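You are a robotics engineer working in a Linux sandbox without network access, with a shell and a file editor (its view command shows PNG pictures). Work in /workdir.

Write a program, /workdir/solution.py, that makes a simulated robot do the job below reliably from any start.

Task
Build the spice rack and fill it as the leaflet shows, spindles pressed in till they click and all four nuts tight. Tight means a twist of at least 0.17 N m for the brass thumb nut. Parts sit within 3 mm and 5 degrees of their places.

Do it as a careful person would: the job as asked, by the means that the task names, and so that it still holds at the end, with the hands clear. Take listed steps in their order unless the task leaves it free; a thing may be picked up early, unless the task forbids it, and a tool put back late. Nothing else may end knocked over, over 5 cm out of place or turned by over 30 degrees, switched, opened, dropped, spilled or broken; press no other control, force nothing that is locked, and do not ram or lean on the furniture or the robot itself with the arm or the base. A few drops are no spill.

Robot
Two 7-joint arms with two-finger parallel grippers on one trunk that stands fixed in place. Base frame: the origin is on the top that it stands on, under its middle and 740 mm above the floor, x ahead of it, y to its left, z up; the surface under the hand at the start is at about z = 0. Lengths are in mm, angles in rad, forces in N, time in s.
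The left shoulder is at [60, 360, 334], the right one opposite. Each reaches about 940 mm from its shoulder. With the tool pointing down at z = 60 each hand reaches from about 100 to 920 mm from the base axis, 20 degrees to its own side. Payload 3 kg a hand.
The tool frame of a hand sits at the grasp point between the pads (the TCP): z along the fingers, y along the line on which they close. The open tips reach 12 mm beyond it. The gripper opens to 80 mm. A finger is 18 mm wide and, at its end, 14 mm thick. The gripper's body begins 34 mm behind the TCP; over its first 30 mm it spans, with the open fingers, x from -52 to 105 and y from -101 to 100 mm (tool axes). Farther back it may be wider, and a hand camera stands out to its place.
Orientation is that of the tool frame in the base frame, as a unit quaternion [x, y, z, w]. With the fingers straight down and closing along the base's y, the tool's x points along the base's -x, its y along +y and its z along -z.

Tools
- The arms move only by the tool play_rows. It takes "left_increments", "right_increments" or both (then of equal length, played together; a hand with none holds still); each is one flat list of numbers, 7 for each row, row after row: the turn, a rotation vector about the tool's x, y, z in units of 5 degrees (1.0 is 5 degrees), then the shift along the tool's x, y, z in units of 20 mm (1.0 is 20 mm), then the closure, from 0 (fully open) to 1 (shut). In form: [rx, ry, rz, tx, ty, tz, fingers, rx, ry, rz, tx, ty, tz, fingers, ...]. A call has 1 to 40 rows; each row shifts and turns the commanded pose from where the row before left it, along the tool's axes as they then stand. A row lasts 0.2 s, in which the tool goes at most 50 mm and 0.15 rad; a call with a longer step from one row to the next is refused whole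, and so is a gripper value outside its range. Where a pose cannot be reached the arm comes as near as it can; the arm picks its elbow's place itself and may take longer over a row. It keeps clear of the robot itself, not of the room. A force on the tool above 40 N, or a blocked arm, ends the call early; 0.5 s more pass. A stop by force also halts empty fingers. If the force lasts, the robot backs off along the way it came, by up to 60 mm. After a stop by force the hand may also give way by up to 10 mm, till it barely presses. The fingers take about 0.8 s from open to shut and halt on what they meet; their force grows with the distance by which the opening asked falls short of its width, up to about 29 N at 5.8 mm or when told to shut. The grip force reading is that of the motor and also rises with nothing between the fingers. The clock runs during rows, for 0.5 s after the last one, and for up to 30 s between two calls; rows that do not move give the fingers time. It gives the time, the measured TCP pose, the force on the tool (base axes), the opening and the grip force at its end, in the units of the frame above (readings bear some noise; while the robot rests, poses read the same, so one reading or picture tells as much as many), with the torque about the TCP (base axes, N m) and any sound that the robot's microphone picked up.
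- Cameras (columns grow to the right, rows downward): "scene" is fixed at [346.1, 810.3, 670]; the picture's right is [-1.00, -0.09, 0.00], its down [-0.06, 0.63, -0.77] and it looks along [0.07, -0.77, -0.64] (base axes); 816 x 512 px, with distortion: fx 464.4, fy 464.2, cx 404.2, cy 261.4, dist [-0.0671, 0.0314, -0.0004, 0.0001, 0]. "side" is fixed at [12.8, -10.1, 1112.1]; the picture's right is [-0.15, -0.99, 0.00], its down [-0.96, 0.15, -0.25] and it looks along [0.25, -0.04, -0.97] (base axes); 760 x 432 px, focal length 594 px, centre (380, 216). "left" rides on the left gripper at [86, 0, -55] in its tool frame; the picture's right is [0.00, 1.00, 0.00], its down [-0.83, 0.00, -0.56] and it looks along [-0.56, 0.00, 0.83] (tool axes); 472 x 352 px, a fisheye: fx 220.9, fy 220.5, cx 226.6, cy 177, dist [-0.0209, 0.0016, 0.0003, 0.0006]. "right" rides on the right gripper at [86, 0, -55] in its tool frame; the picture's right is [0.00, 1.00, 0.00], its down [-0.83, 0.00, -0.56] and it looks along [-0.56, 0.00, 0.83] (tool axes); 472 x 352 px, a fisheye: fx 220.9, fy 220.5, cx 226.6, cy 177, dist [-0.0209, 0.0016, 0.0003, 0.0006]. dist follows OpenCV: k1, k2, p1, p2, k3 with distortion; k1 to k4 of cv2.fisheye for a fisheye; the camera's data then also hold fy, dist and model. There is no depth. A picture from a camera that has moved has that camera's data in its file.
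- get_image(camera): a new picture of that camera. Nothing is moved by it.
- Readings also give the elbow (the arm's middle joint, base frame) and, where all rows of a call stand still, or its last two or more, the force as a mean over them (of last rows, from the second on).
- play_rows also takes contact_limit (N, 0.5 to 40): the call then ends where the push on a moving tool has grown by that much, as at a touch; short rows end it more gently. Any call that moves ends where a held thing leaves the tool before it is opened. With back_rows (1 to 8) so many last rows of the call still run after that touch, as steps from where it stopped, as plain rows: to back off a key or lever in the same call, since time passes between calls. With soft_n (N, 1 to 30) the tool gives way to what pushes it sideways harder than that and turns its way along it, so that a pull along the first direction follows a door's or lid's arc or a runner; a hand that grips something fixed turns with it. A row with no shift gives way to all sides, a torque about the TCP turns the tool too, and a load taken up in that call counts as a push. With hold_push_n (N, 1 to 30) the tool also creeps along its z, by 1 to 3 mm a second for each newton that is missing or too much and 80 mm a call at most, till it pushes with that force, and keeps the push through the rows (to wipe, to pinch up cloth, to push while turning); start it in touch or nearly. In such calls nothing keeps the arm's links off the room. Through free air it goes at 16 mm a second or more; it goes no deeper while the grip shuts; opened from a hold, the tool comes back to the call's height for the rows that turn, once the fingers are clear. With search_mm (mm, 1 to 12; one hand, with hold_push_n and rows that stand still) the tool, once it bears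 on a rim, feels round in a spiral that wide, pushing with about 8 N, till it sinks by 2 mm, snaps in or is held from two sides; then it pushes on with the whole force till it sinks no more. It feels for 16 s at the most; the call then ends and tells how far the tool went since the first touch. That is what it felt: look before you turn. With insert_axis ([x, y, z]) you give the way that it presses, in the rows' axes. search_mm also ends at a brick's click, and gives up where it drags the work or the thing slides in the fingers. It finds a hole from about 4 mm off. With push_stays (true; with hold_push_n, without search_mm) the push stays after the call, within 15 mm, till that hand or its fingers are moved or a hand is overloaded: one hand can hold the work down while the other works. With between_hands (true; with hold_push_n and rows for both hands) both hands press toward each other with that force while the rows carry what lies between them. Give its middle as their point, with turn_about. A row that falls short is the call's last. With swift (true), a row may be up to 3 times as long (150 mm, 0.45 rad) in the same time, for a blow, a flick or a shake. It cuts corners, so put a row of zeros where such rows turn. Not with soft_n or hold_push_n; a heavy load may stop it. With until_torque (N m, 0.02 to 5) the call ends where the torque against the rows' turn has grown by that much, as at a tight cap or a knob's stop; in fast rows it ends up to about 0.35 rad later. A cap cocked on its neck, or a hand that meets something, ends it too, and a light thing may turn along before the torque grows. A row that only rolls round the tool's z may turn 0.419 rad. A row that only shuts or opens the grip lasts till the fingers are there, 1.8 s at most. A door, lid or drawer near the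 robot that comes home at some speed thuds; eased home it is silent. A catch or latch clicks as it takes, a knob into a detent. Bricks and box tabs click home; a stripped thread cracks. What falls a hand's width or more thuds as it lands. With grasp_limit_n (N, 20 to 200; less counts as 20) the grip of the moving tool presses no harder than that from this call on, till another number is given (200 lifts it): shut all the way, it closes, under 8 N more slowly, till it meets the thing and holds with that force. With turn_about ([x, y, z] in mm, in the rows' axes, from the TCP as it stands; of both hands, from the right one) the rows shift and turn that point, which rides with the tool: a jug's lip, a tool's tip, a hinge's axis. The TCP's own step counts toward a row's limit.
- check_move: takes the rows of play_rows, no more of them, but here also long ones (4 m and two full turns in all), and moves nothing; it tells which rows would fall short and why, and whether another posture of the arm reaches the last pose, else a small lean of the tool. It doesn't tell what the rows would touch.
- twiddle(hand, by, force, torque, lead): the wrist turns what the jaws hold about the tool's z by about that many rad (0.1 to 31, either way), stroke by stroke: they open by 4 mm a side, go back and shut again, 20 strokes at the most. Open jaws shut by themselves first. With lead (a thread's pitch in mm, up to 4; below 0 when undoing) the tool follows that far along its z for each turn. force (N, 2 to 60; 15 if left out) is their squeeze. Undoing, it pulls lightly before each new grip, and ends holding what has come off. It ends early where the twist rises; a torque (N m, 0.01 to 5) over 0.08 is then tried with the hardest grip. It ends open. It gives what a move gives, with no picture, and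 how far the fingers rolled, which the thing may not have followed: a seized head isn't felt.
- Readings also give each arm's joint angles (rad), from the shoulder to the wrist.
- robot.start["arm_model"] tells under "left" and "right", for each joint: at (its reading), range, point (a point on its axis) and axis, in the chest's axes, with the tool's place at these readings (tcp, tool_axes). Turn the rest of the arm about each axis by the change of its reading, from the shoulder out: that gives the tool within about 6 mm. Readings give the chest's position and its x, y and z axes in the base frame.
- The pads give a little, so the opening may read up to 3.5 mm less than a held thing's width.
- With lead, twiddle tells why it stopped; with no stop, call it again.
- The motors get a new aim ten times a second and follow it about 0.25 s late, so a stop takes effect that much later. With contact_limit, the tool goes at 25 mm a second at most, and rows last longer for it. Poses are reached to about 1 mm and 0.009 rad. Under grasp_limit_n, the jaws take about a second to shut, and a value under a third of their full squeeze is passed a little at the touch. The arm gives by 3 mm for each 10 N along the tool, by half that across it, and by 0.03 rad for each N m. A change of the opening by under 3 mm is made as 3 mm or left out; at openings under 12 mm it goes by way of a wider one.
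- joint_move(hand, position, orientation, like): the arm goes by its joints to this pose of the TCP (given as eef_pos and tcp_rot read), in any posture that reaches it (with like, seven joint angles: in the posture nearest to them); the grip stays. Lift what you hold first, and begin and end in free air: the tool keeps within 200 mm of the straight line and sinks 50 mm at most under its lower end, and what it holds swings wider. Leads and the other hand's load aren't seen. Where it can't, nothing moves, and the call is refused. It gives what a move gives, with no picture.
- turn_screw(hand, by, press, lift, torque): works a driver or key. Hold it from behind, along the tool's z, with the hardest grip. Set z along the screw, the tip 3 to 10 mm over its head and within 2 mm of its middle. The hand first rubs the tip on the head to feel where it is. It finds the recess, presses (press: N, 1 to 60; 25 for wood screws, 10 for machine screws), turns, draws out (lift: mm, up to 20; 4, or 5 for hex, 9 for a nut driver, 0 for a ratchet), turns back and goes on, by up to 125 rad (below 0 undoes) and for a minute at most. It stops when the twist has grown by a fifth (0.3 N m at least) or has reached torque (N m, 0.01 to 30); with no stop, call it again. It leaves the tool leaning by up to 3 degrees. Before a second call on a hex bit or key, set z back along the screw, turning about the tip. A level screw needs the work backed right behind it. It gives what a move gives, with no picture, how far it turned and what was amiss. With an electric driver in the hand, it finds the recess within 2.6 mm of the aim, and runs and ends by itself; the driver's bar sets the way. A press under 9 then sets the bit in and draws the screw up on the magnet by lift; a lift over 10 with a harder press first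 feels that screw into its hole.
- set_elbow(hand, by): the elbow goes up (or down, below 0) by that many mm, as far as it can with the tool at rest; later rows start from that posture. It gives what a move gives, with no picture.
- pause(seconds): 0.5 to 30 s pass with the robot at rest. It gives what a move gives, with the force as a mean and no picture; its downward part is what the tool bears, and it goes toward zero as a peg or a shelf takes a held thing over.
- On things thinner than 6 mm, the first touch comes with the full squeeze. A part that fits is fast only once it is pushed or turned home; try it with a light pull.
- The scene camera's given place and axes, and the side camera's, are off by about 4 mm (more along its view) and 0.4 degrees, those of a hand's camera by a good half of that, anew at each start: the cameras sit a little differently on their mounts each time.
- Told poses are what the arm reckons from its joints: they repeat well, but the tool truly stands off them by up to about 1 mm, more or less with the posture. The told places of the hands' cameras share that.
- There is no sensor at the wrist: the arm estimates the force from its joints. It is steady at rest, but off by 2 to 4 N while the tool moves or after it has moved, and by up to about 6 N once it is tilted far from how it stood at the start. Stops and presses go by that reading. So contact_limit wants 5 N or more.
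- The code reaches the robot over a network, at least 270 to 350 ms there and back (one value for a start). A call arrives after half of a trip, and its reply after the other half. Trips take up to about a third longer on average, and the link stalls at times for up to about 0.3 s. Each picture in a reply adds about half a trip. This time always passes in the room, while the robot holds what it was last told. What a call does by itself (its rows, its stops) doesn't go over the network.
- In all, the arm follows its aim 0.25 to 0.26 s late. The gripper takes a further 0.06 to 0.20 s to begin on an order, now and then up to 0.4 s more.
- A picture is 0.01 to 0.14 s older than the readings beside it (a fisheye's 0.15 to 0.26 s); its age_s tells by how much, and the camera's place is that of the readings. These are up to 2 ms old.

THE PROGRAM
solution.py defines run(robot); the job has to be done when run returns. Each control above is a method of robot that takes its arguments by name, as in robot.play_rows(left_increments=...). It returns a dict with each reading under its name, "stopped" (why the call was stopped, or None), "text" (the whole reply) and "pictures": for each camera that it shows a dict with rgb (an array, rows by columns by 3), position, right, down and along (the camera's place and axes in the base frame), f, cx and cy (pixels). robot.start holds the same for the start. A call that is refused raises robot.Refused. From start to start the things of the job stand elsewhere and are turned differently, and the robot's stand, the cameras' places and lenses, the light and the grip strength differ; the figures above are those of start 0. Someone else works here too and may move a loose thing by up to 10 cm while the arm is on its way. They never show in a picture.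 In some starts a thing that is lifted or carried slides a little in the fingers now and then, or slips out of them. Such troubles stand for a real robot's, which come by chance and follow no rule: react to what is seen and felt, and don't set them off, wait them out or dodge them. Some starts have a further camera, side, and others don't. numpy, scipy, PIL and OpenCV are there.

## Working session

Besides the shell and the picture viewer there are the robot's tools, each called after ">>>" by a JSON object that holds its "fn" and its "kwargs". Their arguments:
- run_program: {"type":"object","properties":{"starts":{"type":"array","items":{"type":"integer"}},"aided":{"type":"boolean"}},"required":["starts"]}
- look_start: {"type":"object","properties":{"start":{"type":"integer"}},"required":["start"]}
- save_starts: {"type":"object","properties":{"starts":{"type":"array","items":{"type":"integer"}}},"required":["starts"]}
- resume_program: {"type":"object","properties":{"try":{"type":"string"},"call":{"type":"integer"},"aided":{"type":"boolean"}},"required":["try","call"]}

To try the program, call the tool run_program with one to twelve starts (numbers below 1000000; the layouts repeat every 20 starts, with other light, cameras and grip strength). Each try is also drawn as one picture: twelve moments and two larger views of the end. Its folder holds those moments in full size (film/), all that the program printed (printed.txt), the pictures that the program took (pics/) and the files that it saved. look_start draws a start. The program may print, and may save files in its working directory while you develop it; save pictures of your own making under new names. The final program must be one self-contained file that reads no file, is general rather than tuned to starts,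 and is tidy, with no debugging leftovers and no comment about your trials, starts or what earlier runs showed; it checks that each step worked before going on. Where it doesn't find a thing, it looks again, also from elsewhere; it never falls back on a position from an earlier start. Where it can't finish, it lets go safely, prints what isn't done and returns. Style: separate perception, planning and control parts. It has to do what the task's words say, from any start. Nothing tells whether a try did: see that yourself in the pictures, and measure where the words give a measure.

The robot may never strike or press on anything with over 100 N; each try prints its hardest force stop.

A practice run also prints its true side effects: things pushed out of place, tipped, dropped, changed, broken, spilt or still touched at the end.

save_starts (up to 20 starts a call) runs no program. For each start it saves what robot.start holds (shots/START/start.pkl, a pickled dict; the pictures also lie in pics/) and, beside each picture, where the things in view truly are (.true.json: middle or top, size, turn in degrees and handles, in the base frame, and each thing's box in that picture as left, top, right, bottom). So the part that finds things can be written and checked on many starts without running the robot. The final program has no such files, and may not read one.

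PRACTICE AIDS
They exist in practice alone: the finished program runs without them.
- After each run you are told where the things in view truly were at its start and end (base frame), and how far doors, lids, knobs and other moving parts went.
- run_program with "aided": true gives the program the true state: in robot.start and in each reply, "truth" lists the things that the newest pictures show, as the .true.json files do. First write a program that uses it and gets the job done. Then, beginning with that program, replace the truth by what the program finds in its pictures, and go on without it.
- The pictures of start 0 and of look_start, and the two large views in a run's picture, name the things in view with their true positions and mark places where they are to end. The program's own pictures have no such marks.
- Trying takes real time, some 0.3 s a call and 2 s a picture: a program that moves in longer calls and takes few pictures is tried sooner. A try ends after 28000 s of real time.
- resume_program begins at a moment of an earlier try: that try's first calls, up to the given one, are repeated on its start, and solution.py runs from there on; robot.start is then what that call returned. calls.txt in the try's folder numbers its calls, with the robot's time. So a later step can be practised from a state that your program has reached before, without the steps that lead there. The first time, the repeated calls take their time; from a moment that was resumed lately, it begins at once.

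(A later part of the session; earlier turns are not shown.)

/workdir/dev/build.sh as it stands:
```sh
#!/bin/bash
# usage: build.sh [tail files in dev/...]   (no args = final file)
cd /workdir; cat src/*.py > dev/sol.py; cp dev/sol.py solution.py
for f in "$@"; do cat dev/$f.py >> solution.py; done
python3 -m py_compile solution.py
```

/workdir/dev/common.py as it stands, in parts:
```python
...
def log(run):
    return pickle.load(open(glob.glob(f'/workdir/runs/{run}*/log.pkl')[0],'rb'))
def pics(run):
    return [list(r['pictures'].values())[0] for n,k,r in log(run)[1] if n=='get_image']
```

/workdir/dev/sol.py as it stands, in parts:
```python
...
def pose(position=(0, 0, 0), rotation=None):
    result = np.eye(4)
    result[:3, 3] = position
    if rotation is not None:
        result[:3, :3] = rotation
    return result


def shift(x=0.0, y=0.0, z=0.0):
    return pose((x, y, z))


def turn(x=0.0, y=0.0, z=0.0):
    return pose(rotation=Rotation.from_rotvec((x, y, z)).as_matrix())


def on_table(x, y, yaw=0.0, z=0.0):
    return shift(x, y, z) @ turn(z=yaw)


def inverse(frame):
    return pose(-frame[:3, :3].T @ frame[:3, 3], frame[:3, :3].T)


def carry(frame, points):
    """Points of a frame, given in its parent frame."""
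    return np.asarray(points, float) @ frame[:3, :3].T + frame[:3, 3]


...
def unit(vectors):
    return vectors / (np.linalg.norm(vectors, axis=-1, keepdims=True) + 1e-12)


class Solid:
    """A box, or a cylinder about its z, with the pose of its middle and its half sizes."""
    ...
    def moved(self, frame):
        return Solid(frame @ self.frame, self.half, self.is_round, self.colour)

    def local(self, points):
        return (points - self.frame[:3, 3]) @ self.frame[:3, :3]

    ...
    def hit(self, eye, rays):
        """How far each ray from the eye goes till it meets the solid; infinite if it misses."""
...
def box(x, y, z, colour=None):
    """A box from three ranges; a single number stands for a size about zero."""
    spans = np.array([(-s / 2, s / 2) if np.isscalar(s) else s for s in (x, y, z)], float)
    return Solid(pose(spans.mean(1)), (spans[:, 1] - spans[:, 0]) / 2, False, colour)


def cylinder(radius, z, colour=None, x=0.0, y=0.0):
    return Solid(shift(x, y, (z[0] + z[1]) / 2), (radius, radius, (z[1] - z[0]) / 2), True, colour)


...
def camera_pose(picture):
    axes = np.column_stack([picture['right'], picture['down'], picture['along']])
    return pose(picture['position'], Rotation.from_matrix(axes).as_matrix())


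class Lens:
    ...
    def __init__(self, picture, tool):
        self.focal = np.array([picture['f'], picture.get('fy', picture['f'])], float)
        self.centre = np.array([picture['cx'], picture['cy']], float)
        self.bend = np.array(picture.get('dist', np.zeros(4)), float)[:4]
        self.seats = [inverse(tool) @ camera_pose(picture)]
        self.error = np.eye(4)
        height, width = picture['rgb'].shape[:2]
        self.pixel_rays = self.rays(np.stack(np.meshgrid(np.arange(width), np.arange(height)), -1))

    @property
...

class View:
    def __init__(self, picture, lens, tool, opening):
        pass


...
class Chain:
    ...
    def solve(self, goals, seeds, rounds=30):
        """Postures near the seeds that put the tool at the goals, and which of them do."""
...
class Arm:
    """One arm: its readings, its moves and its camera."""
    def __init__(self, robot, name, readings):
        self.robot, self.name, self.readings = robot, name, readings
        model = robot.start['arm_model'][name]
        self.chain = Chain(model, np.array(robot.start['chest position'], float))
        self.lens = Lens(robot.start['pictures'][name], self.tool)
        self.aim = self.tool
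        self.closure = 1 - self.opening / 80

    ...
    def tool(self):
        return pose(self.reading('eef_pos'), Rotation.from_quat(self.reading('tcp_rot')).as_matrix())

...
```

```bash
cd /workdir; sed -i 's|self.closure = 1 - self.opening / 80|self.closure = 0.0|' src/g_control.py
cat > src/b_parts.py <<'E'


# ======================================================================================================
# The parts: each frame has its origin under the part's middle, x along the part and z up
# ======================================================================================================

COLOURS = ('red', 'yellow', 'green', 'black')
SHELF_TOP = 14.0
STUD_X, STUD_Y, STUD_TOP = 127.0, 38.0, 89.0
SPINDLE_X = (-56.0, 0.0, 56.0)
POCKET_X = (-84.0, -28.0, 28.0, 84.0)
SHEET = shift(z=6) @ turn(x=np.radians(60))
DIAGRAM_DISCS = carry(SHEET, [(u, 44, 0) for u in (44.6, 81.8, 119.0, 156.2)])


def jar_shape(colour):
    return [cylinder(22, (76, 92), colour), cylinder(22, (0, 76))]


SHAPES = {
    'shelf': [box(276, 96, (0, SHELF_TOP), 'warm')]
    + [cylinder(2.6, (SHELF_TOP, STUD_TOP), None, x, y) for x in (-STUD_X, STUD_X) for y in (-STUD_Y, STUD_Y)],
    'holder': [box(150, (-20, 74), (0, 16), 'warm'), box(120, 24, (16, 36))],
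    'leaflet': [box((9, 193), (12, 77), (0, 0.2), 'warm').moved(SHEET)],
    'back board': [box(226, 9, (0, 60), 'warm')],
    'spindle': [cylinder(4, (0, 68), 'warm'), cylinder(7, (10, 58))],
    'end board': [box(96, 22, (0, 50), 'warm')],
    'grooved rail': [box(276, 20, (0, 10), 'warm')],
    'bored rail': [box(276, 20, (0, 10), 'warm')],
    'nut': [cylinder(10, (0, 14), 'warm'), cylinder(7, (14, 17), 'warm')],
    **{f'{colour} jar': jar_shape(colour) for colour in COLOURS},
}
EASEL = [box(424, (-3, 299), (-30, 1)).moved(SHEET), box(424, (60, 215), (0, 100))]


class Thing:
    """A part, the holder or the leaflet, and where it is believed to be."""

    def __init__(self, kind, frame):
        self.kind, self.frame = kind, frame

    @property
    def shape(self):
        return SHAPES[self.kind]

    def solids(self):
        return [solid.moved(self.frame) for solid in (EASEL if self.kind == 'leaflet' else self.shape)]


def hand_solids(opening, margin=0.0):
    """The parts of the hand that its own camera sees, in the tool frame."""
    solids = [box(40, 202, (-70, -34))]
    for side in (-1, 1):
        for inner, outer, z, width in ((-1.5, 14, (-14, 12), 19), (6, 21, (-26, -12), 21), (3, 27, (-36, -22), 22)):
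            solids.append(box(width, sorted((side * (opening / 2 + inner), side * (opening / 2 + outer))), z))
    return [Solid(s.frame, s.half + margin) for s in solids]
E
python3 - <<'E'
s=open('/workdir/src/c0_cameras.py').read()
s=s[:s.index('class View:')]
s=s.replace("""        self.pixel_rays = self.rays(np.stack(np.meshgrid(np.arange(width), np.arange(height)), -1))
""","""        self.size = np.array([width, height])
        grid = np.stack(np.meshgrid(np.arange(0, width, 2), np.arange(0, height, 2)), -1) + 0.5
        self.grid_rays = self.rays(grid)
        self.lit = self.grid_rays[..., 2] > np.cos(1.03)
""")
s+='''def ramp(values, low, high):
    return np.clip((values - low) / (high - low), 0, 1)


def sample(image, pixels):
    flat = pixels.reshape(-1, pixels.shape[-2], 2).astype(np.float32)
    return cv2.remap(image, flat[..., 0], flat[..., 1], cv2.INTER_LINEAR).reshape(pixels.shape[:-1])


def nearest_hit(eye, rays, solids):
    """How far each ray goes till it meets one of the solids."""
    depth = np.full(rays.shape[:-1], np.inf)
    for solid in solids:
        towards = solid.frame[:3, 3] - eye
        distance, radius = np.linalg.norm(towards), np.linalg.norm(solid.half)
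        near = rays @ towards > (np.sqrt(distance ** 2 - radius ** 2) if distance > radius else -np.inf)
        if near.any():
            depth[near] = np.minimum(depth[near], solid.hit(eye, rays[near]))
    return depth


class View:
    """One picture of a hand camera, with colours taken relative to the table's."""

    def __init__(self, picture, lens, tool, opening):
        self.lens, self.opening = lens, opening
        self.told = camera_pose(picture)
        lens.seats.append(inverse(tool) @ self.told)
        self.tool = self.told @ inverse(lens.seat)
        self.rgb = picture['rgb']
        self.table_colour = self._table_colour()

    @property
    def frame(self):
        return self.told @ self.lens.error

    @property
    def eye(self):
        return self.frame[:3, 3]

    def hand(self, margin=2.0):
        return [solid.moved(self.tool) for solid in hand_solids(self.opening, margin)]

    def pixels(self, points, frame=None):
        frame = self.frame if frame is None else frame
        return self.lens.pixels((points - frame[:3, 3]) @ frame[:3, :3])

    def shows(self, points, border=3):
        pixels = self.pixels(points)
        within = ((pixels > border) & (pixels < self.lens.size - 1 - border)).all(-1)
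        return within & (unit(points - self.eye) @ self.frame[:3, 2] > np.cos(1.04 - border / self.lens.focal[0]))

    def depth(self, solids):
        """Distance to the solids for every second pixel."""
        return nearest_hit(self.eye, self.lens.grid_rays @ self.frame[:3, :3].T, solids)

    def open_pixels(self, solids):
        """1 where neither the hand nor the solids are in the way."""
        free = (np.isinf(self.depth(self.hand(4.0) + solids)) & self.lens.lit).astype(np.float32)
        free = cv2.erode(free, np.ones((3, 3), np.uint8), borderValue=0)
        return cv2.resize(free, tuple(self.lens.size.tolist()), interpolation=cv2.INTER_NEAREST)

    def _table_colour(self):
        rays = self.lens.grid_rays @ self.frame[:3, :3].T
        ground = self.eye + rays * (self.eye[2] / np.maximum(-rays[..., 2:], 0.05))
        colours = cv2.resize(self.rgb, rays.shape[1::-1], interpolation=cv2.INTER_AREA).astype(float) + 1
        plain = (self.lens.lit & np.isinf(self.depth(self.hand(4.0))) & (colours.min(-1) > 45)
                 & (colours.max(-1) < 1.7 * colours.min(-1)))
        on_top = plain & (ground[..., 0] > -50) & (ground[..., 0] < 650) & (np.abs(ground[..., 1]) < 520)
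        chosen = colours[on_top if on_top.sum() > 1500 else plain if plain.any() else self.lens.lit]
        return np.median(chosen / chosen[:, 1:2], 0) * np.percentile(chosen[:, 1], 60)

    def relative(self, blur=0.6):
        return cv2.GaussianBlur((self.rgb / self.table_colour).astype(np.float32), (0, 0), blur) + 0.03

    def contrast(self, colour):
        """A picture that is about 0 on the table and about 1 on things of the colour."""
        red, green, blue = cv2.split(self.relative())
        if colour == 'green':
            return (green - red) / (green + red) / 0.38
        if colour == 'black':
            return (0.95 - np.maximum(red, green)) / 0.62
        return (red - blue) / (red + blue) / (0.42 if colour == 'warm' else 0.6)

    def likeness(self, colour):
        """How surely each pixel is of the colour, from 0 to 1; 'warm' is wood, brass, red or yellow."""
        red, green, blue = cv2.split(self.relative())
        warmth, redness = np.log(red / blue), np.log(red / green)
        if colour == 'warm':
            return ramp(warmth, 0.25, 0.55) * ramp(redness, 0.0, 0.08)
        if colour == 'red':
            return ramp(redness, 0.6, 0.9) * ramp(redness - 0.6 * warmth, 0, 0.15)
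        if colour == 'yellow':
            return ramp(warmth, 0.7, 1.1) * ramp(0.3 * warmth - redness, 0, 0.1) * ramp(redness, -0.1, 0)
        if colour == 'green':
            return ramp(-redness, 0.3, 0.55)
        return ramp(0.56 - np.maximum(red, green), 0, 0.14) * ramp(0.25 - warmth, 0, 0.2) * ramp(redness, -0.4, -0.25)
'''
open('/workdir/src/c0_cameras.py','w').write(s)
E
cat > src/c1_fit.py <<'E'


# ======================================================================================================
# Perception: fitting the parts' outlines to pictures
# ======================================================================================================

def rim_of(solid, eye, spacing):
    """Points on the outline of a solid as seen from the eye, and the outline's direction at each."""
    o, half = solid.local(eye), solid.half
    points, tangents = [np.zeros((0, 3))], [np.zeros((0, 3))]

    def add_line(middle, axis, reach):
        count = int(np.clip(2 * reach / spacing, 1, 60))
        along = np.eye(3)[axis]
        points.append(middle + ((np.arange(count) + 0.5) / count * 2 - 1)[:, None] * reach * 0.97 * along)
        tangents.append(np.tile(along, (count, 1)))

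    if solid.is_round:
        angles = np.linspace(0, 2 * np.pi, int(np.clip(2 * np.pi * half[0] / spacing, 10, 60)), endpoint=False)
        out = np.column_stack([np.cos(angles), np.sin(angles), 0 * angles])
        for side in (-1, 1):
            edge = (out @ o > half[0]) != (side * o[2] > half[2])
            points.append(out[edge] * half[0] + (0, 0, side * half[2]))
            tangents.append(np.cross((0, 0, 1), out[edge]))
            if np.hypot(o[0], o[1]) > half[0]:
                angle = np.arctan2(o[1], o[0]) + side * np.arccos(half[0] / np.hypot(o[0], o[1]))
                add_line(half[0] * np.array([np.cos(angle), np.sin(angle), 0]), 2, half[2])
    else:
        for axis, first, second in ((0, 1, 2), (1, 2, 0), (2, 0, 1)):
            for a, b in ((1, 1), (1, -1), (-1, 1), (-1, -1)):
                if (a * o[first] > half[first]) != (b * o[second] > half[second]) and half[axis] > 1:
                    add_line(a * half[first] * np.eye(3)[first] + b * half[second] * np.eye(3)[second], axis, half[axis])
    return carry(solid.frame, np.concatenate(points)), np.concatenate(tangents) @ solid.frame[:3, :3].T


class Edges:
    """Where a picture shows a thing's outline against the table, next to where the model has it."""

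    def __init__(self, view, solids, others, reach, images):
        self.view = view
        eye, focal = view.eye, view.lens.focal[0]
        rows = [np.zeros((0, 7))]
        for solid in solids:
            if solid.colour is None:
                continue
            spacing = 2.5 * max(solid.distance(eye[None])[0], 60) / focal
            points, tangents = rim_of(solid, eye, spacing)
            outward = unit(np.cross(tangents, points - eye))
            outward *= np.sign(((points - solid.frame[:3, 3]) * outward).sum(1))[:, None]
            ranges = np.linalg.norm(points - eye, axis=1)
            rays = unit(unit(points - eye) + np.array([-2.5, 0.7, 2, 4])[:, None, None] / focal * outward)
            foreign = nearest_hit(eye, rays, others)
            clear = (view.shows(points, 4) & (foreign[0] > ranges) & np.isinf(foreign[1:]).all(0)
                     & np.isinf(nearest_hit(eye, rays[1:], solids)).all(0))
            if not clear.any():
                continue
            points, tangents, outward = points[clear], tangents[clear], outward[clear]
            pixels = view.pixels(points)
            along = unit(view.pixels(points + 0.1 * tangents) - pixels)
            normals = view.pixels(points + 0.1 * outward) - pixels
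            normals = unit(normals - (normals * along).sum(1, keepdims=True) * along)
            if (view, solid.colour) not in images:
                images[view, solid.colour] = view.contrast(solid.colour)
            offsets, found = self._search(images[view, solid.colour], pixels, normals, reach)
            rows.append(np.column_stack([points, normals, (normals * pixels).sum(1) + offsets, found]))
        rows = np.concatenate(rows)
        self.points, self.normals, self.places, self.found = rows[:, :3], rows[:, 3:5], rows[:, 5], rows[:, 6] > 0

    @staticmethod
    def _search(image, pixels, normals, reach):
        steps = np.arange(-reach - 3, reach + 3.1, 0.5)
        profiles = sample(image, pixels[:, None] + steps[:, None] * normals[:, None])
        inside, outside = (profiles[:, 1:-11] + profiles[:, 3:-9]) / 2, (profiles[:, 9:-3] + profiles[:, 11:-1]) / 2
        fall = profiles[:, 5:-7] - profiles[:, 7:-5]
        merit = np.minimum(inside, 0.9) - 1.5 * np.abs(outside) + fall - 0.25 * np.abs(steps[6:-6]) / reach
        best, rows = merit.argmax(1), np.arange(len(pixels))
        window = best[:, None] + np.arange(2, 11)
        drops = np.maximum(profiles[rows[:, None], window - 1] - profiles[rows[:, None], window + 1], 0) ** 2
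        offsets = (drops * steps[window]).sum(1) / (drops.sum(1) + 1e-9)
        return offsets, (inside - outside)[rows, best] > np.maximum(0.25, np.abs(outside[rows, best]) * 0.8)

    def misses(self, motion, camera):
        pixels = self.view.pixels(carry(motion, self.points), camera)
        return self.places - (self.normals * pixels).sum(1)


def small_motion(values):
    """A pose from three shifts and three turns, the turns in mm at a lever of 100 mm."""
    return pose(values[:3], Rotation.from_rotvec(np.asarray(values[3:]) / 100).as_matrix())


STANDING = (15, 15, 0, 0, 0, 15)
STANDING_ROUND = (15, 15, 0, 0, 0, 0)


class Fit:
    """The pose at which a shape's outline best matches the views.

    `freedom` tells how far each of the six ways of moving (about `pivot`) may be off. With `in_hand` the
    pose is relative to the tool. With `calibrate` the seat of the views' camera is corrected as well.
    """

    def __init__(self, shape, frame, views, others, freedom, reaches=(8, 4, 2, 2), pivot=None, in_hand=False,
                 calibrate=False):
        self.frame, self.share, self.count = frame, 0.0, 0
        pivot = pose(frame[:3, 3]) if pivot is None else pivot
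        limits = np.array([*freedom, *(np.array([3, 3, 3, 0.6, 0.6, 0.6]) * calibrate), 0.4], float)
        free = np.flatnonzero(limits)
        values, images = np.zeros(13), {}
        self.doubt = limits[:6].copy()
        lens, seat = views[0].lens, views[0].lens.error
        bases = [view.tool if in_hand else np.eye(4) for view in views]

        def motion(v):
            return pivot @ small_motion(v[:6]) @ inverse(pivot)

        for reach in reaches:
            undo = inverse(motion(values))
            edges = [Edges(view, [s.moved(base @ self.frame) for s in shape], others + view.hand(), reach, images)
                     for view, base in zip(views, bases)]
            found = np.concatenate([e.found for e in edges])
            self.count = len(found)
            if found.sum() < 6:
                self.share = 0.0
                break

            def misses(v):
                step, error = motion(v) @ undo, seat @ small_motion(v[6:12])
                return np.concatenate([e.misses(base @ step @ inverse(base), e.view.told @ error if calibrate else None)
                                       for e, base in zip(edges, bases)]) - v[12]

            now = misses(values)
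            slopes = np.column_stack([(now - misses(values + 0.1 * np.eye(13)[i])) / 0.1 for i in free])
            change = np.zeros(len(free))
            for scale in (reach / 2, reach / 3, reach / 4, reach / 4):
                weights = found / (1 + ((now - slopes @ change) / scale) ** 2) ** 2
                normal = (slopes.T * weights) @ slopes + np.diag(limits[free] ** -2.0)
                change = np.linalg.solve(normal, (slopes.T * weights) @ now - values[free] / limits[free] ** 2)
            values[free] += change
            self.frame = motion(values) @ frame
            if calibrate:
                lens.error = seat @ small_motion(values[6:12])
            self.share = float(np.mean(found & (np.abs(now - slopes @ change) < 1.2)))
            spread = np.zeros(13)
            spread[free] = np.sqrt(np.diag(np.linalg.inv(normal)))
            self.doubt = spread[:6]
        self.values = values
E
dev/build.sh; cd dev; cat >> common.py <<'E'
def views(run):
    import sol
    st,items=log(run); rd=dict(st)
    class R: start=st
    A={h:sol.Arm(R,h,rd) for h in('left','right')}; V=[]
    for i,(n,k,r) in enumerate(items):
        if isinstance(r,str): continue
        rd.update(r)
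        if n=='get_image' and k['camera'] in A:
            a=A[k['camera']]; v=sol.View(r['pictures'][a.name],a.lens,a.tool,a.opening); v.name=a.name; v.call=i+1; v.truth=r.get('truth'); V.append(v)
    return V,A,st
def draw(v,solids,others=(),scale=2,reach=3):
    import sol
    im=cv2.resize(v.rgb,None,fx=scale,fy=scale,interpolation=cv2.INTER_CUBIC)
    e=sol.Edges(v,list(solids),list(others)+v.hand(),reach,{})
    m=e.misses(np.eye(4),None)
    for p,f,d in zip(v.pixels(e.points),e.found,m):
        cv2.circle(im,tuple(np.round((p+.5)*scale-.5).astype(int).tolist()),1,(0,255,0) if f and abs(d)<1.2 else (255,0,0) if f else (0,0,255),-1)
    return im
E
cat > cal.py <<'E'
from common import *
import sol,time
from sol import *
for run in ['005','006_start4','006_start5','006_start6','006_start7','006_start8','006_start12']:
    V,A,st=views(run); t=[t for t in st['truth'] if 'shelf' in t['name']][0]
    F=on_table(*t['centre'][:2],np.radians(t['yaw']))
    for h in A:
        vs=[v for v in V if v.name==h and v.eye[2]<300]
        out=[]
        t0=time.time()
        f=Fit(SHAPES['shelf'],F,vs,[],STANDING,(10,6,3,2,2),calibrate=True)
        g=Fit(SHAPES['shelf'],f.frame,vs,[],(15,15,5,0,0,15),(2,2))
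        single=[Fit(SHAPES['shelf'],f.frame,[v],[],STANDING,(2,2)).values[[0,1,5]] for v in vs]
        print(run,h,len(vs),np.round(f.values,2),'%.2f'%f.share,f.count,'single',np.round(np.abs(single).max(0),2),'%.1fs'%(time.time()-t0))
E
python3 cal.py
```

```text
005 left 4 [-0.18  0.91  0.    0.    0.    0.63  0.53 -2.14  6.28 -0.86 -0.38 -0.3
 -0.13] 1.00 723 single [0.53 0.17 0.16] 0.1s
005 right 4 [ 0.06  0.56  0.    0.    0.    0.61  0.73 -2.42 -2.93 -0.66 -0.07 -0.06
 -0.2 ] 1.00 735 single [0.26 0.16 0.22] 0.1s
006_start4 left 4 [ 0.53 -0.22  0.    0.    0.   -0.81 -1.15 -2.97  3.91 -0.47  0.25  0.22
 -0.13] 0.98 724 single [0.45 0.98 0.28] 0.1s
006_start4 right 4 [-0.21  0.26  0.    0.    0.   -1.24  0.15 -4.44  1.24 -0.32  0.04  0.03
 -0.28] 0.99 728 single [0.34 1.11 0.15] 0.1s
006_start5 left 4 [-0.09 -0.89  0.    0.    0.    0.39  0.07 -4.37  1.57 -0.74 -0.04 -0.04
 -0.13] 0.99 745 single [0.41 1.22 0.23] 0.1s
006_start5 right 4 [ 0.44  0.05  0.    0.    0.    0.83  0.26 -3.51 -0.01 -1.03  0.44  0.28
 -0.22] 1.00 718 single [0.21 1.42 0.16] 0.1s
006_start6 left 4 [ 0.64  0.5   0.    0.    0.    0.13  0.13 -3.3  -3.98 -0.73  0.19  0.13
 -0.36] 0.97 717 single [0.45 1.33 0.23] 0.1s
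006_start6 right 4 [ 0.89  0.35  0.    0.    0.   -0.14  1.29 -3.94 -4.61 -0.98  0.29  0.15
 -0.37] 0.95 720 single [0.78 1.24 0.12] 0.1s
006_start7 left 2 [-0.26  0.5   0.    0.    0.   -0.4  -2.81 -1.22  2.46 -0.24 -0.35 -0.15
 -0.04] 0.97 359 single [0.17 0.52 0.12] 0.1s
006_start7 right 4 [-0.15 -0.34  0.    0.    0.   -0.59  4.41 -4.6   1.04 -0.73 -0.22 -0.29
 -0.26] 0.98 754 single [0.42 1.04 0.17] 0.1s
006_start8 left 4 [ 0.32  0.62  0.    0.    0.    0.8  -0.82 -0.14  1.41 -1.   -0.1  -0.03
 -0.06] 0.97 717 single [0.4  1.04 0.29] 0.1s
006_start8 right 4 [-0.37  1.14  0.    0.    0.    0.08  0.76 -3.43  0.37 -0.91  0.46  0.29
 -0.14] 0.98 723 single [0.42 0.97 0.26] 0.1s
006_start12 left 4 [ 0.11  1.05  0.    0.    0.    0.48  1.59 -5.29  3.03 -0.88  0.23  0.11
 -0.12] 0.98 723 single [0.32 1.57 0.17] 0.1s
006_start12 right 4 [ 0.38  0.2   0.    0.    0.    0.22  1.3  -3.21  1.71 -0.35 -0.12 -0.11
 -0.27] 0.97 732 single [0.53 0.82 0.13] 0.1s
```

```bash
cd /workdir; ls; wc -l src/*.py dev/*.py; cat dev/build.sh
```

```text
__pycache__
dev
pics
runs
shots
solution.py
src
start0
  120 src/a_geometry.py
   56 src/b_parts.py
  146 src/c0_cameras.py
  147 src/c1_fit.py
  120 src/d_kinematics.py
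  167 src/e_planning.py
   97 src/g_control.py
   14 dev/cal.py
   79 dev/common.py
   29 dev/devlog.py
   48 dev/lib0.py
  853 dev/sol.py
   29 dev/t_survey.py
 1905 total
#!/bin/bash
# usage: build.sh [tail files in dev/...]   (no args = final file)
cd /workdir; cat src/*.py > dev/sol.py; cp dev/sol.py solution.py
for f in "$@"; do cat dev/$f.py >> solution.py; done
python3 -m py_compile solution.py
```

```bash
cd /workdir; cat src/a_geometry.py src/b_parts.py src/c0_cameras.py
```

```text
"""Builds the spice rack of the leaflet and fills it.

The file has five parts: geometry and the shapes of the parts, perception, planning, control, and the
job itself. Lengths are in mm, angles in rad, poses are 4 x 4 matrices in the robot's base frame.
"""
import cv2
import numpy as np
from scipy.sparse.csgraph import dijkstra
from scipy.spatial.transform import Rotation


# ======================================================================================================
# Geometry
# ======================================================================================================

def pose(position=(0, 0, 0), rotation=None):
    result = np.eye(4)
    result[:3, 3] = position
    if rotation is not None:
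        result[:3, :3] = rotation
    return result


def shift(x=0.0, y=0.0, z=0.0):
    return pose((x, y, z))


def turn(x=0.0, y=0.0, z=0.0):
    return pose(rotation=Rotation.from_rotvec((x, y, z)).as_matrix())


def on_table(x, y, yaw=0.0, z=0.0):
    return shift(x, y, z) @ turn(z=yaw)


def inverse(frame):
    return pose(-frame[:3, :3].T @ frame[:3, 3], frame[:3, :3].T)


def carry(frame, points):
    """Points of a frame, given in its parent frame."""
    return np.asarray(points, float) @ frame[:3, :3].T + frame[:3, 3]


def yaw_of(frame):
    return np.arctan2(frame[1, 0], frame[0, 0])


def tilt_of(frame):
    return np.arccos(np.clip(frame[2, 2], -1, 1))


def rotation_vector(matrix):
    return Rotation.from_matrix(matrix).as_rotvec()


def apart(first, second):
    """Distance and angle between two poses."""
    step = inverse(first) @ second
    return np.linalg.norm(step[:3, 3]), np.linalg.norm(rotation_vector(step[:3, :3]))


def unit(vectors):
    return vectors / (np.linalg.norm(vectors, axis=-1, keepdims=True) + 1e-12)


class Solid:
    """A box, or a cylinder about its z, with the pose of its middle and its half sizes."""

    def __init__(self, frame, half, is_round=False, colour=None):
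        self.frame, self.half, self.is_round, self.colour = frame, np.asarray(half, float), is_round, colour

    def moved(self, frame):
        return Solid(frame @ self.frame, self.half, self.is_round, self.colour)

    def local(self, points):
        return (points - self.frame[:3, 3]) @ self.frame[:3, :3]

    def distance(self, points):
        """Signed distance of points from the surface."""
        p = np.abs(self.local(points))
        if self.is_round:
            a, b = np.hypot(p[..., 0], p[..., 1]) - self.half[0], p[..., 2] - self.half[2]
            return np.hypot(np.maximum(a, 0), np.maximum(b, 0)) + np.minimum(np.maximum(a, b), 0)
        p -= self.half
        deepest = np.maximum(np.maximum(p[..., 0], p[..., 1]), p[..., 2])
        np.maximum(p, 0, out=p)
        return np.sqrt(np.einsum('...i,...i', p, p)) + np.minimum(deepest, 0)

    def hit(self, eye, rays):
        """How far each ray from the eye goes till it meets the solid; infinite if it misses."""
        o, d = self.local(eye), rays @ self.frame[:3, :3]
        d = np.where(np.abs(d) < 1e-9, 1e-9, d)
        low, high = (-self.half - o) / d, (self.half - o) / d
        enter, leave = np.minimum(low, high).max(-1), np.maximum(low, high).min(-1)
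        if self.is_round:
            a, b = (d[..., :2] ** 2).sum(-1), d[..., :2] @ o[:2]
            square = b * b - a * (o[:2] @ o[:2] - self.half[0] ** 2)
            root = np.sqrt(np.maximum(square, 0))
            enter = np.where(square > 0, np.maximum(enter, (-b - root) / a), np.inf)
            leave = np.minimum(leave, (-b + root) / a)
        return np.where((enter < leave) & (enter > 0), enter, np.inf)

    def spheres(self, largest=12.0):
        """Spheres (x, y, z, radius) that fill the solid."""
        radius = self.half[0] if self.is_round else min(self.half.min(), largest)
        reach = np.maximum(self.half - radius, 0)
        grid = [np.linspace(-r, r, int(np.ceil(r / max(radius, 7.0) * 1.2)) + 1) for r in reach]
        centres = carry(self.frame, np.stack(np.meshgrid(*grid), -1).reshape(-1, 3))
        return np.column_stack([centres, np.full(len(centres), radius + 1.5)])


def box(x, y, z, colour=None):
    """A box from three ranges; a single number stands for a size about zero."""
    spans = np.array([(-s / 2, s / 2) if np.isscalar(s) else s for s in (x, y, z)], float)
    return Solid(pose(spans.mean(1)), (spans[:, 1] - spans[:, 0]) / 2, False, colour)


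def cylinder(radius, z, colour=None, x=0.0, y=0.0):
    return Solid(shift(x, y, (z[0] + z[1]) / 2), (radius, radius, (z[1] - z[0]) / 2), True, colour)


# ======================================================================================================
# The parts: each frame has its origin under the part's middle, x along the part and z up
# ======================================================================================================

COLOURS = ('red', 'yellow', 'green', 'black')
SHELF_TOP = 14.0
STUD_X, STUD_Y, STUD_TOP = 127.0, 38.0, 89.0
SPINDLE_X = (-56.0, 0.0, 56.0)
POCKET_X = (-84.0, -28.0, 28.0, 84.0)
SHEET = shift(z=6) @ turn(x=np.radians(60))
DIAGRAM_DISCS = carry(SHEET, [(u, 44, 0) for u in (44.6, 81.8, 119.0, 156.2)])


def jar_shape(colour):
    return [cylinder(22, (76, 92), colour), cylinder(22, (0, 76))]


SHAPES = {
    'shelf': [box(276, 96, (0, SHELF_TOP), 'warm')]
    + [cylinder(2.6, (SHELF_TOP, STUD_TOP), None, x, y) for x in (-STUD_X, STUD_X) for y in (-STUD_Y, STUD_Y)],
    'holder': [box(150, (-20, 74), (0, 16), 'warm'), box(120, 24, (16, 36))],
    'leaflet': [box((9, 193), (12, 77), (0, 0.2), 'warm').moved(SHEET)],
    'back board': [box(226, 9, (0, 60), 'warm')],
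    'spindle': [cylinder(4, (0, 68), 'warm'), cylinder(7, (10, 58))],
    'end board': [box(96, 22, (0, 50), 'warm')],
    'grooved rail': [box(276, 20, (0, 10), 'warm')],
    'bored rail': [box(276, 20, (0, 10), 'warm')],
    'nut': [cylinder(10, (0, 14), 'warm'), cylinder(7, (14, 17), 'warm')],
    **{f'{colour} jar': jar_shape(colour) for colour in COLOURS},
}
EASEL = [box(424, (-3, 299), (-30, 1)).moved(SHEET), box(424, (60, 215), (0, 100))]


class Thing:
    """A part, the holder or the leaflet, and where it is believed to be."""

    def __init__(self, kind, frame):
        self.kind, self.frame = kind, frame

    @property
    def shape(self):
        return SHAPES[self.kind]

    def solids(self):
        return [solid.moved(self.frame) for solid in (EASEL if self.kind == 'leaflet' else self.shape)]


def hand_solids(opening, margin=0.0):
    """The parts of the hand that its own camera sees, in the tool frame."""
    solids = [box(40, 202, (-70, -34))]
    for side in (-1, 1):
        for inner, outer, z, width in ((-1.5, 14, (-14, 12), 19), (6, 21, (-26, -12), 21), (3, 27, (-36, -22), 22)):
            solids.append(box(width, sorted((side * (opening / 2 + inner), side * (opening / 2 + outer))), z))
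    return [Solid(s.frame, s.half + margin) for s in solids]


# ======================================================================================================
# Perception: cameras
# ======================================================================================================

def camera_pose(picture):
    axes = np.column_stack([picture['right'], picture['down'], picture['along']])
    return pose(picture['position'], Rotation.from_matrix(axes).as_matrix())


class Lens:
    """A hand camera: its optics, its told seat on the tool, and the error found in that seat."""

    def __init__(self, picture, tool):
        self.focal = np.array([picture['f'], picture.get('fy', picture['f'])], float)
        self.centre = np.array([picture['cx'], picture['cy']], float)
        self.bend = np.array(picture.get('dist', np.zeros(4)), float)[:4]
        self.seats = [inverse(tool) @ camera_pose(picture)]
        self.error = np.eye(4)
        height, width = picture['rgb'].shape[:2]
        self.size = np.array([width, height])
        grid = np.stack(np.meshgrid(np.arange(0, width, 2), np.arange(0, height, 2)), -1) + 0.5
        self.grid_rays = self.rays(grid)
        self.lit = self.grid_rays[..., 2] > np.cos(1.03)

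    @property
    def seat(self):
        mean = np.mean(self.seats, 0)
        return pose(mean[:3, 3], Rotation.from_matrix(mean[:3, :3]).as_matrix())

    def spread(self, angle):
        square = angle * angle
        k = self.bend
        return 1 + square * (k[0] + square * (k[1] + square * (k[2] + square * k[3])))

    def pixels(self, points):
        radius = np.hypot(points[..., 0], points[..., 1]) + 1e-9
        angle = np.minimum(np.arctan2(radius, points[..., 2]), 1.6)
        return self.centre + self.focal * points[..., :2] * (angle * self.spread(angle) / radius)[..., None]

    def rays(self, pixels):
        flat = (pixels - self.centre) / self.focal
        angle = radius = np.linalg.norm(flat, axis=-1, keepdims=True)
        for _ in range(4):
            angle = radius / self.spread(angle)
        return np.concatenate([unit(flat) * np.sin(angle), np.cos(angle)], -1)


def ramp(values, low, high):
    return np.clip((values - low) / (high - low), 0, 1)


def sample(image, pixels):
    flat = pixels.reshape(-1, pixels.shape[-2], 2).astype(np.float32)
    return cv2.remap(image, flat[..., 0], flat[..., 1], cv2.INTER_LINEAR).reshape(pixels.shape[:-1])


def nearest_hit(eye, rays, solids):
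    """How far each ray goes till it meets one of the solids."""
    depth = np.full(rays.shape[:-1], np.inf)
    for solid in solids:
        towards = solid.frame[:3, 3] - eye
        distance, radius = np.linalg.norm(towards), np.linalg.norm(solid.half)
        near = rays @ towards > (np.sqrt(distance ** 2 - radius ** 2) if distance > radius else -np.inf)
        if near.any():
            depth[near] = np.minimum(depth[near], solid.hit(eye, rays[near]))
    return depth


class View:
    """One picture of a hand camera, with colours taken relative to the table's."""

    def __init__(self, picture, lens, tool, opening):
        self.lens, self.opening = lens, opening
        self.told = camera_pose(picture)
        lens.seats.append(inverse(tool) @ self.told)
        self.tool = self.told @ inverse(lens.seat)
        self.rgb = picture['rgb']
        self.table_colour = self._table_colour()

    @property
    def frame(self):
        return self.told @ self.lens.error

    @property
    def eye(self):
        return self.frame[:3, 3]

    def hand(self, margin=2.0):
        return [solid.moved(self.tool) for solid in hand_solids(self.opening, margin)]

    def pixels(self, points, frame=None):
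        frame = self.frame if frame is None else frame
        return self.lens.pixels((points - frame[:3, 3]) @ frame[:3, :3])

    def shows(self, points, border=3):
        pixels = self.pixels(points)
        within = ((pixels > border) & (pixels < self.lens.size - 1 - border)).all(-1)
        return within & (unit(points - self.eye) @ self.frame[:3, 2] > np.cos(1.04 - border / self.lens.focal[0]))

    def depth(self, solids):
        """Distance to the solids for every second pixel."""
        return nearest_hit(self.eye, self.lens.grid_rays @ self.frame[:3, :3].T, solids)

    def open_pixels(self, solids):
        """1 where neither the hand nor the solids are in the way."""
        free = (np.isinf(self.depth(self.hand(4.0) + solids)) & self.lens.lit).astype(np.float32)
        free = cv2.erode(free, np.ones((3, 3), np.uint8), borderValue=0)
        return cv2.resize(free, tuple(self.lens.size.tolist()), interpolation=cv2.INTER_NEAREST)

    def _table_colour(self):
        rays = self.lens.grid_rays @ self.frame[:3, :3].T
        ground = self.eye + rays * (self.eye[2] / np.maximum(-rays[..., 2:], 0.05))
        colours = cv2.resize(self.rgb, rays.shape[1::-1], interpolation=cv2.INTER_AREA).astype(float) + 1
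        plain = (self.lens.lit & np.isinf(self.depth(self.hand(4.0))) & (colours.min(-1) > 45)
                 & (colours.max(-1) < 1.7 * colours.min(-1)))
        on_top = plain & (ground[..., 0] > -50) & (ground[..., 0] < 650) & (np.abs(ground[..., 1]) < 520)
        chosen = colours[on_top if on_top.sum() > 1500 else plain if plain.any() else self.lens.lit]
        return np.median(chosen / chosen[:, 1:2], 0) * np.percentile(chosen[:, 1], 60)

    def relative(self, blur=0.6):
        return cv2.GaussianBlur((self.rgb / self.table_colour).astype(np.float32), (0, 0), blur) + 0.03

    def contrast(self, colour):
        """A picture that is about 0 on the table and about 1 on things of the colour."""
        red, green, blue = cv2.split(self.relative())
        if colour == 'green':
            return (green - red) / (green + red) / 0.38
        if colour == 'black':
            return (0.95 - np.maximum(red, green)) / 0.62
        return (red - blue) / (red + blue) / (0.42 if colour == 'warm' else 0.6)

    def likeness(self, colour):
        """How surely each pixel is of the colour, from 0 to 1; 'warm' is wood, brass, red or yellow."""
        red, green, blue = cv2.split(self.relative())
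        warmth, redness = np.log(red / blue), np.log(red / green)
        if colour == 'warm':
            return ramp(warmth, 0.25, 0.55) * ramp(redness, 0.0, 0.08)
        if colour == 'red':
            return ramp(redness, 0.6, 0.9) * ramp(redness - 0.6 * warmth, 0, 0.15)
        if colour == 'yellow':
            return ramp(warmth, 0.7, 1.1) * ramp(0.3 * warmth - redness, 0, 0.1) * ramp(redness, -0.1, 0)
        if colour == 'green':
            return ramp(-redness, 0.3, 0.55)
        return ramp(0.56 - np.maximum(red, green), 0, 0.14) * ramp(0.25 - warmth, 0, 0.2) * ramp(redness, -0.4, -0.25)
```

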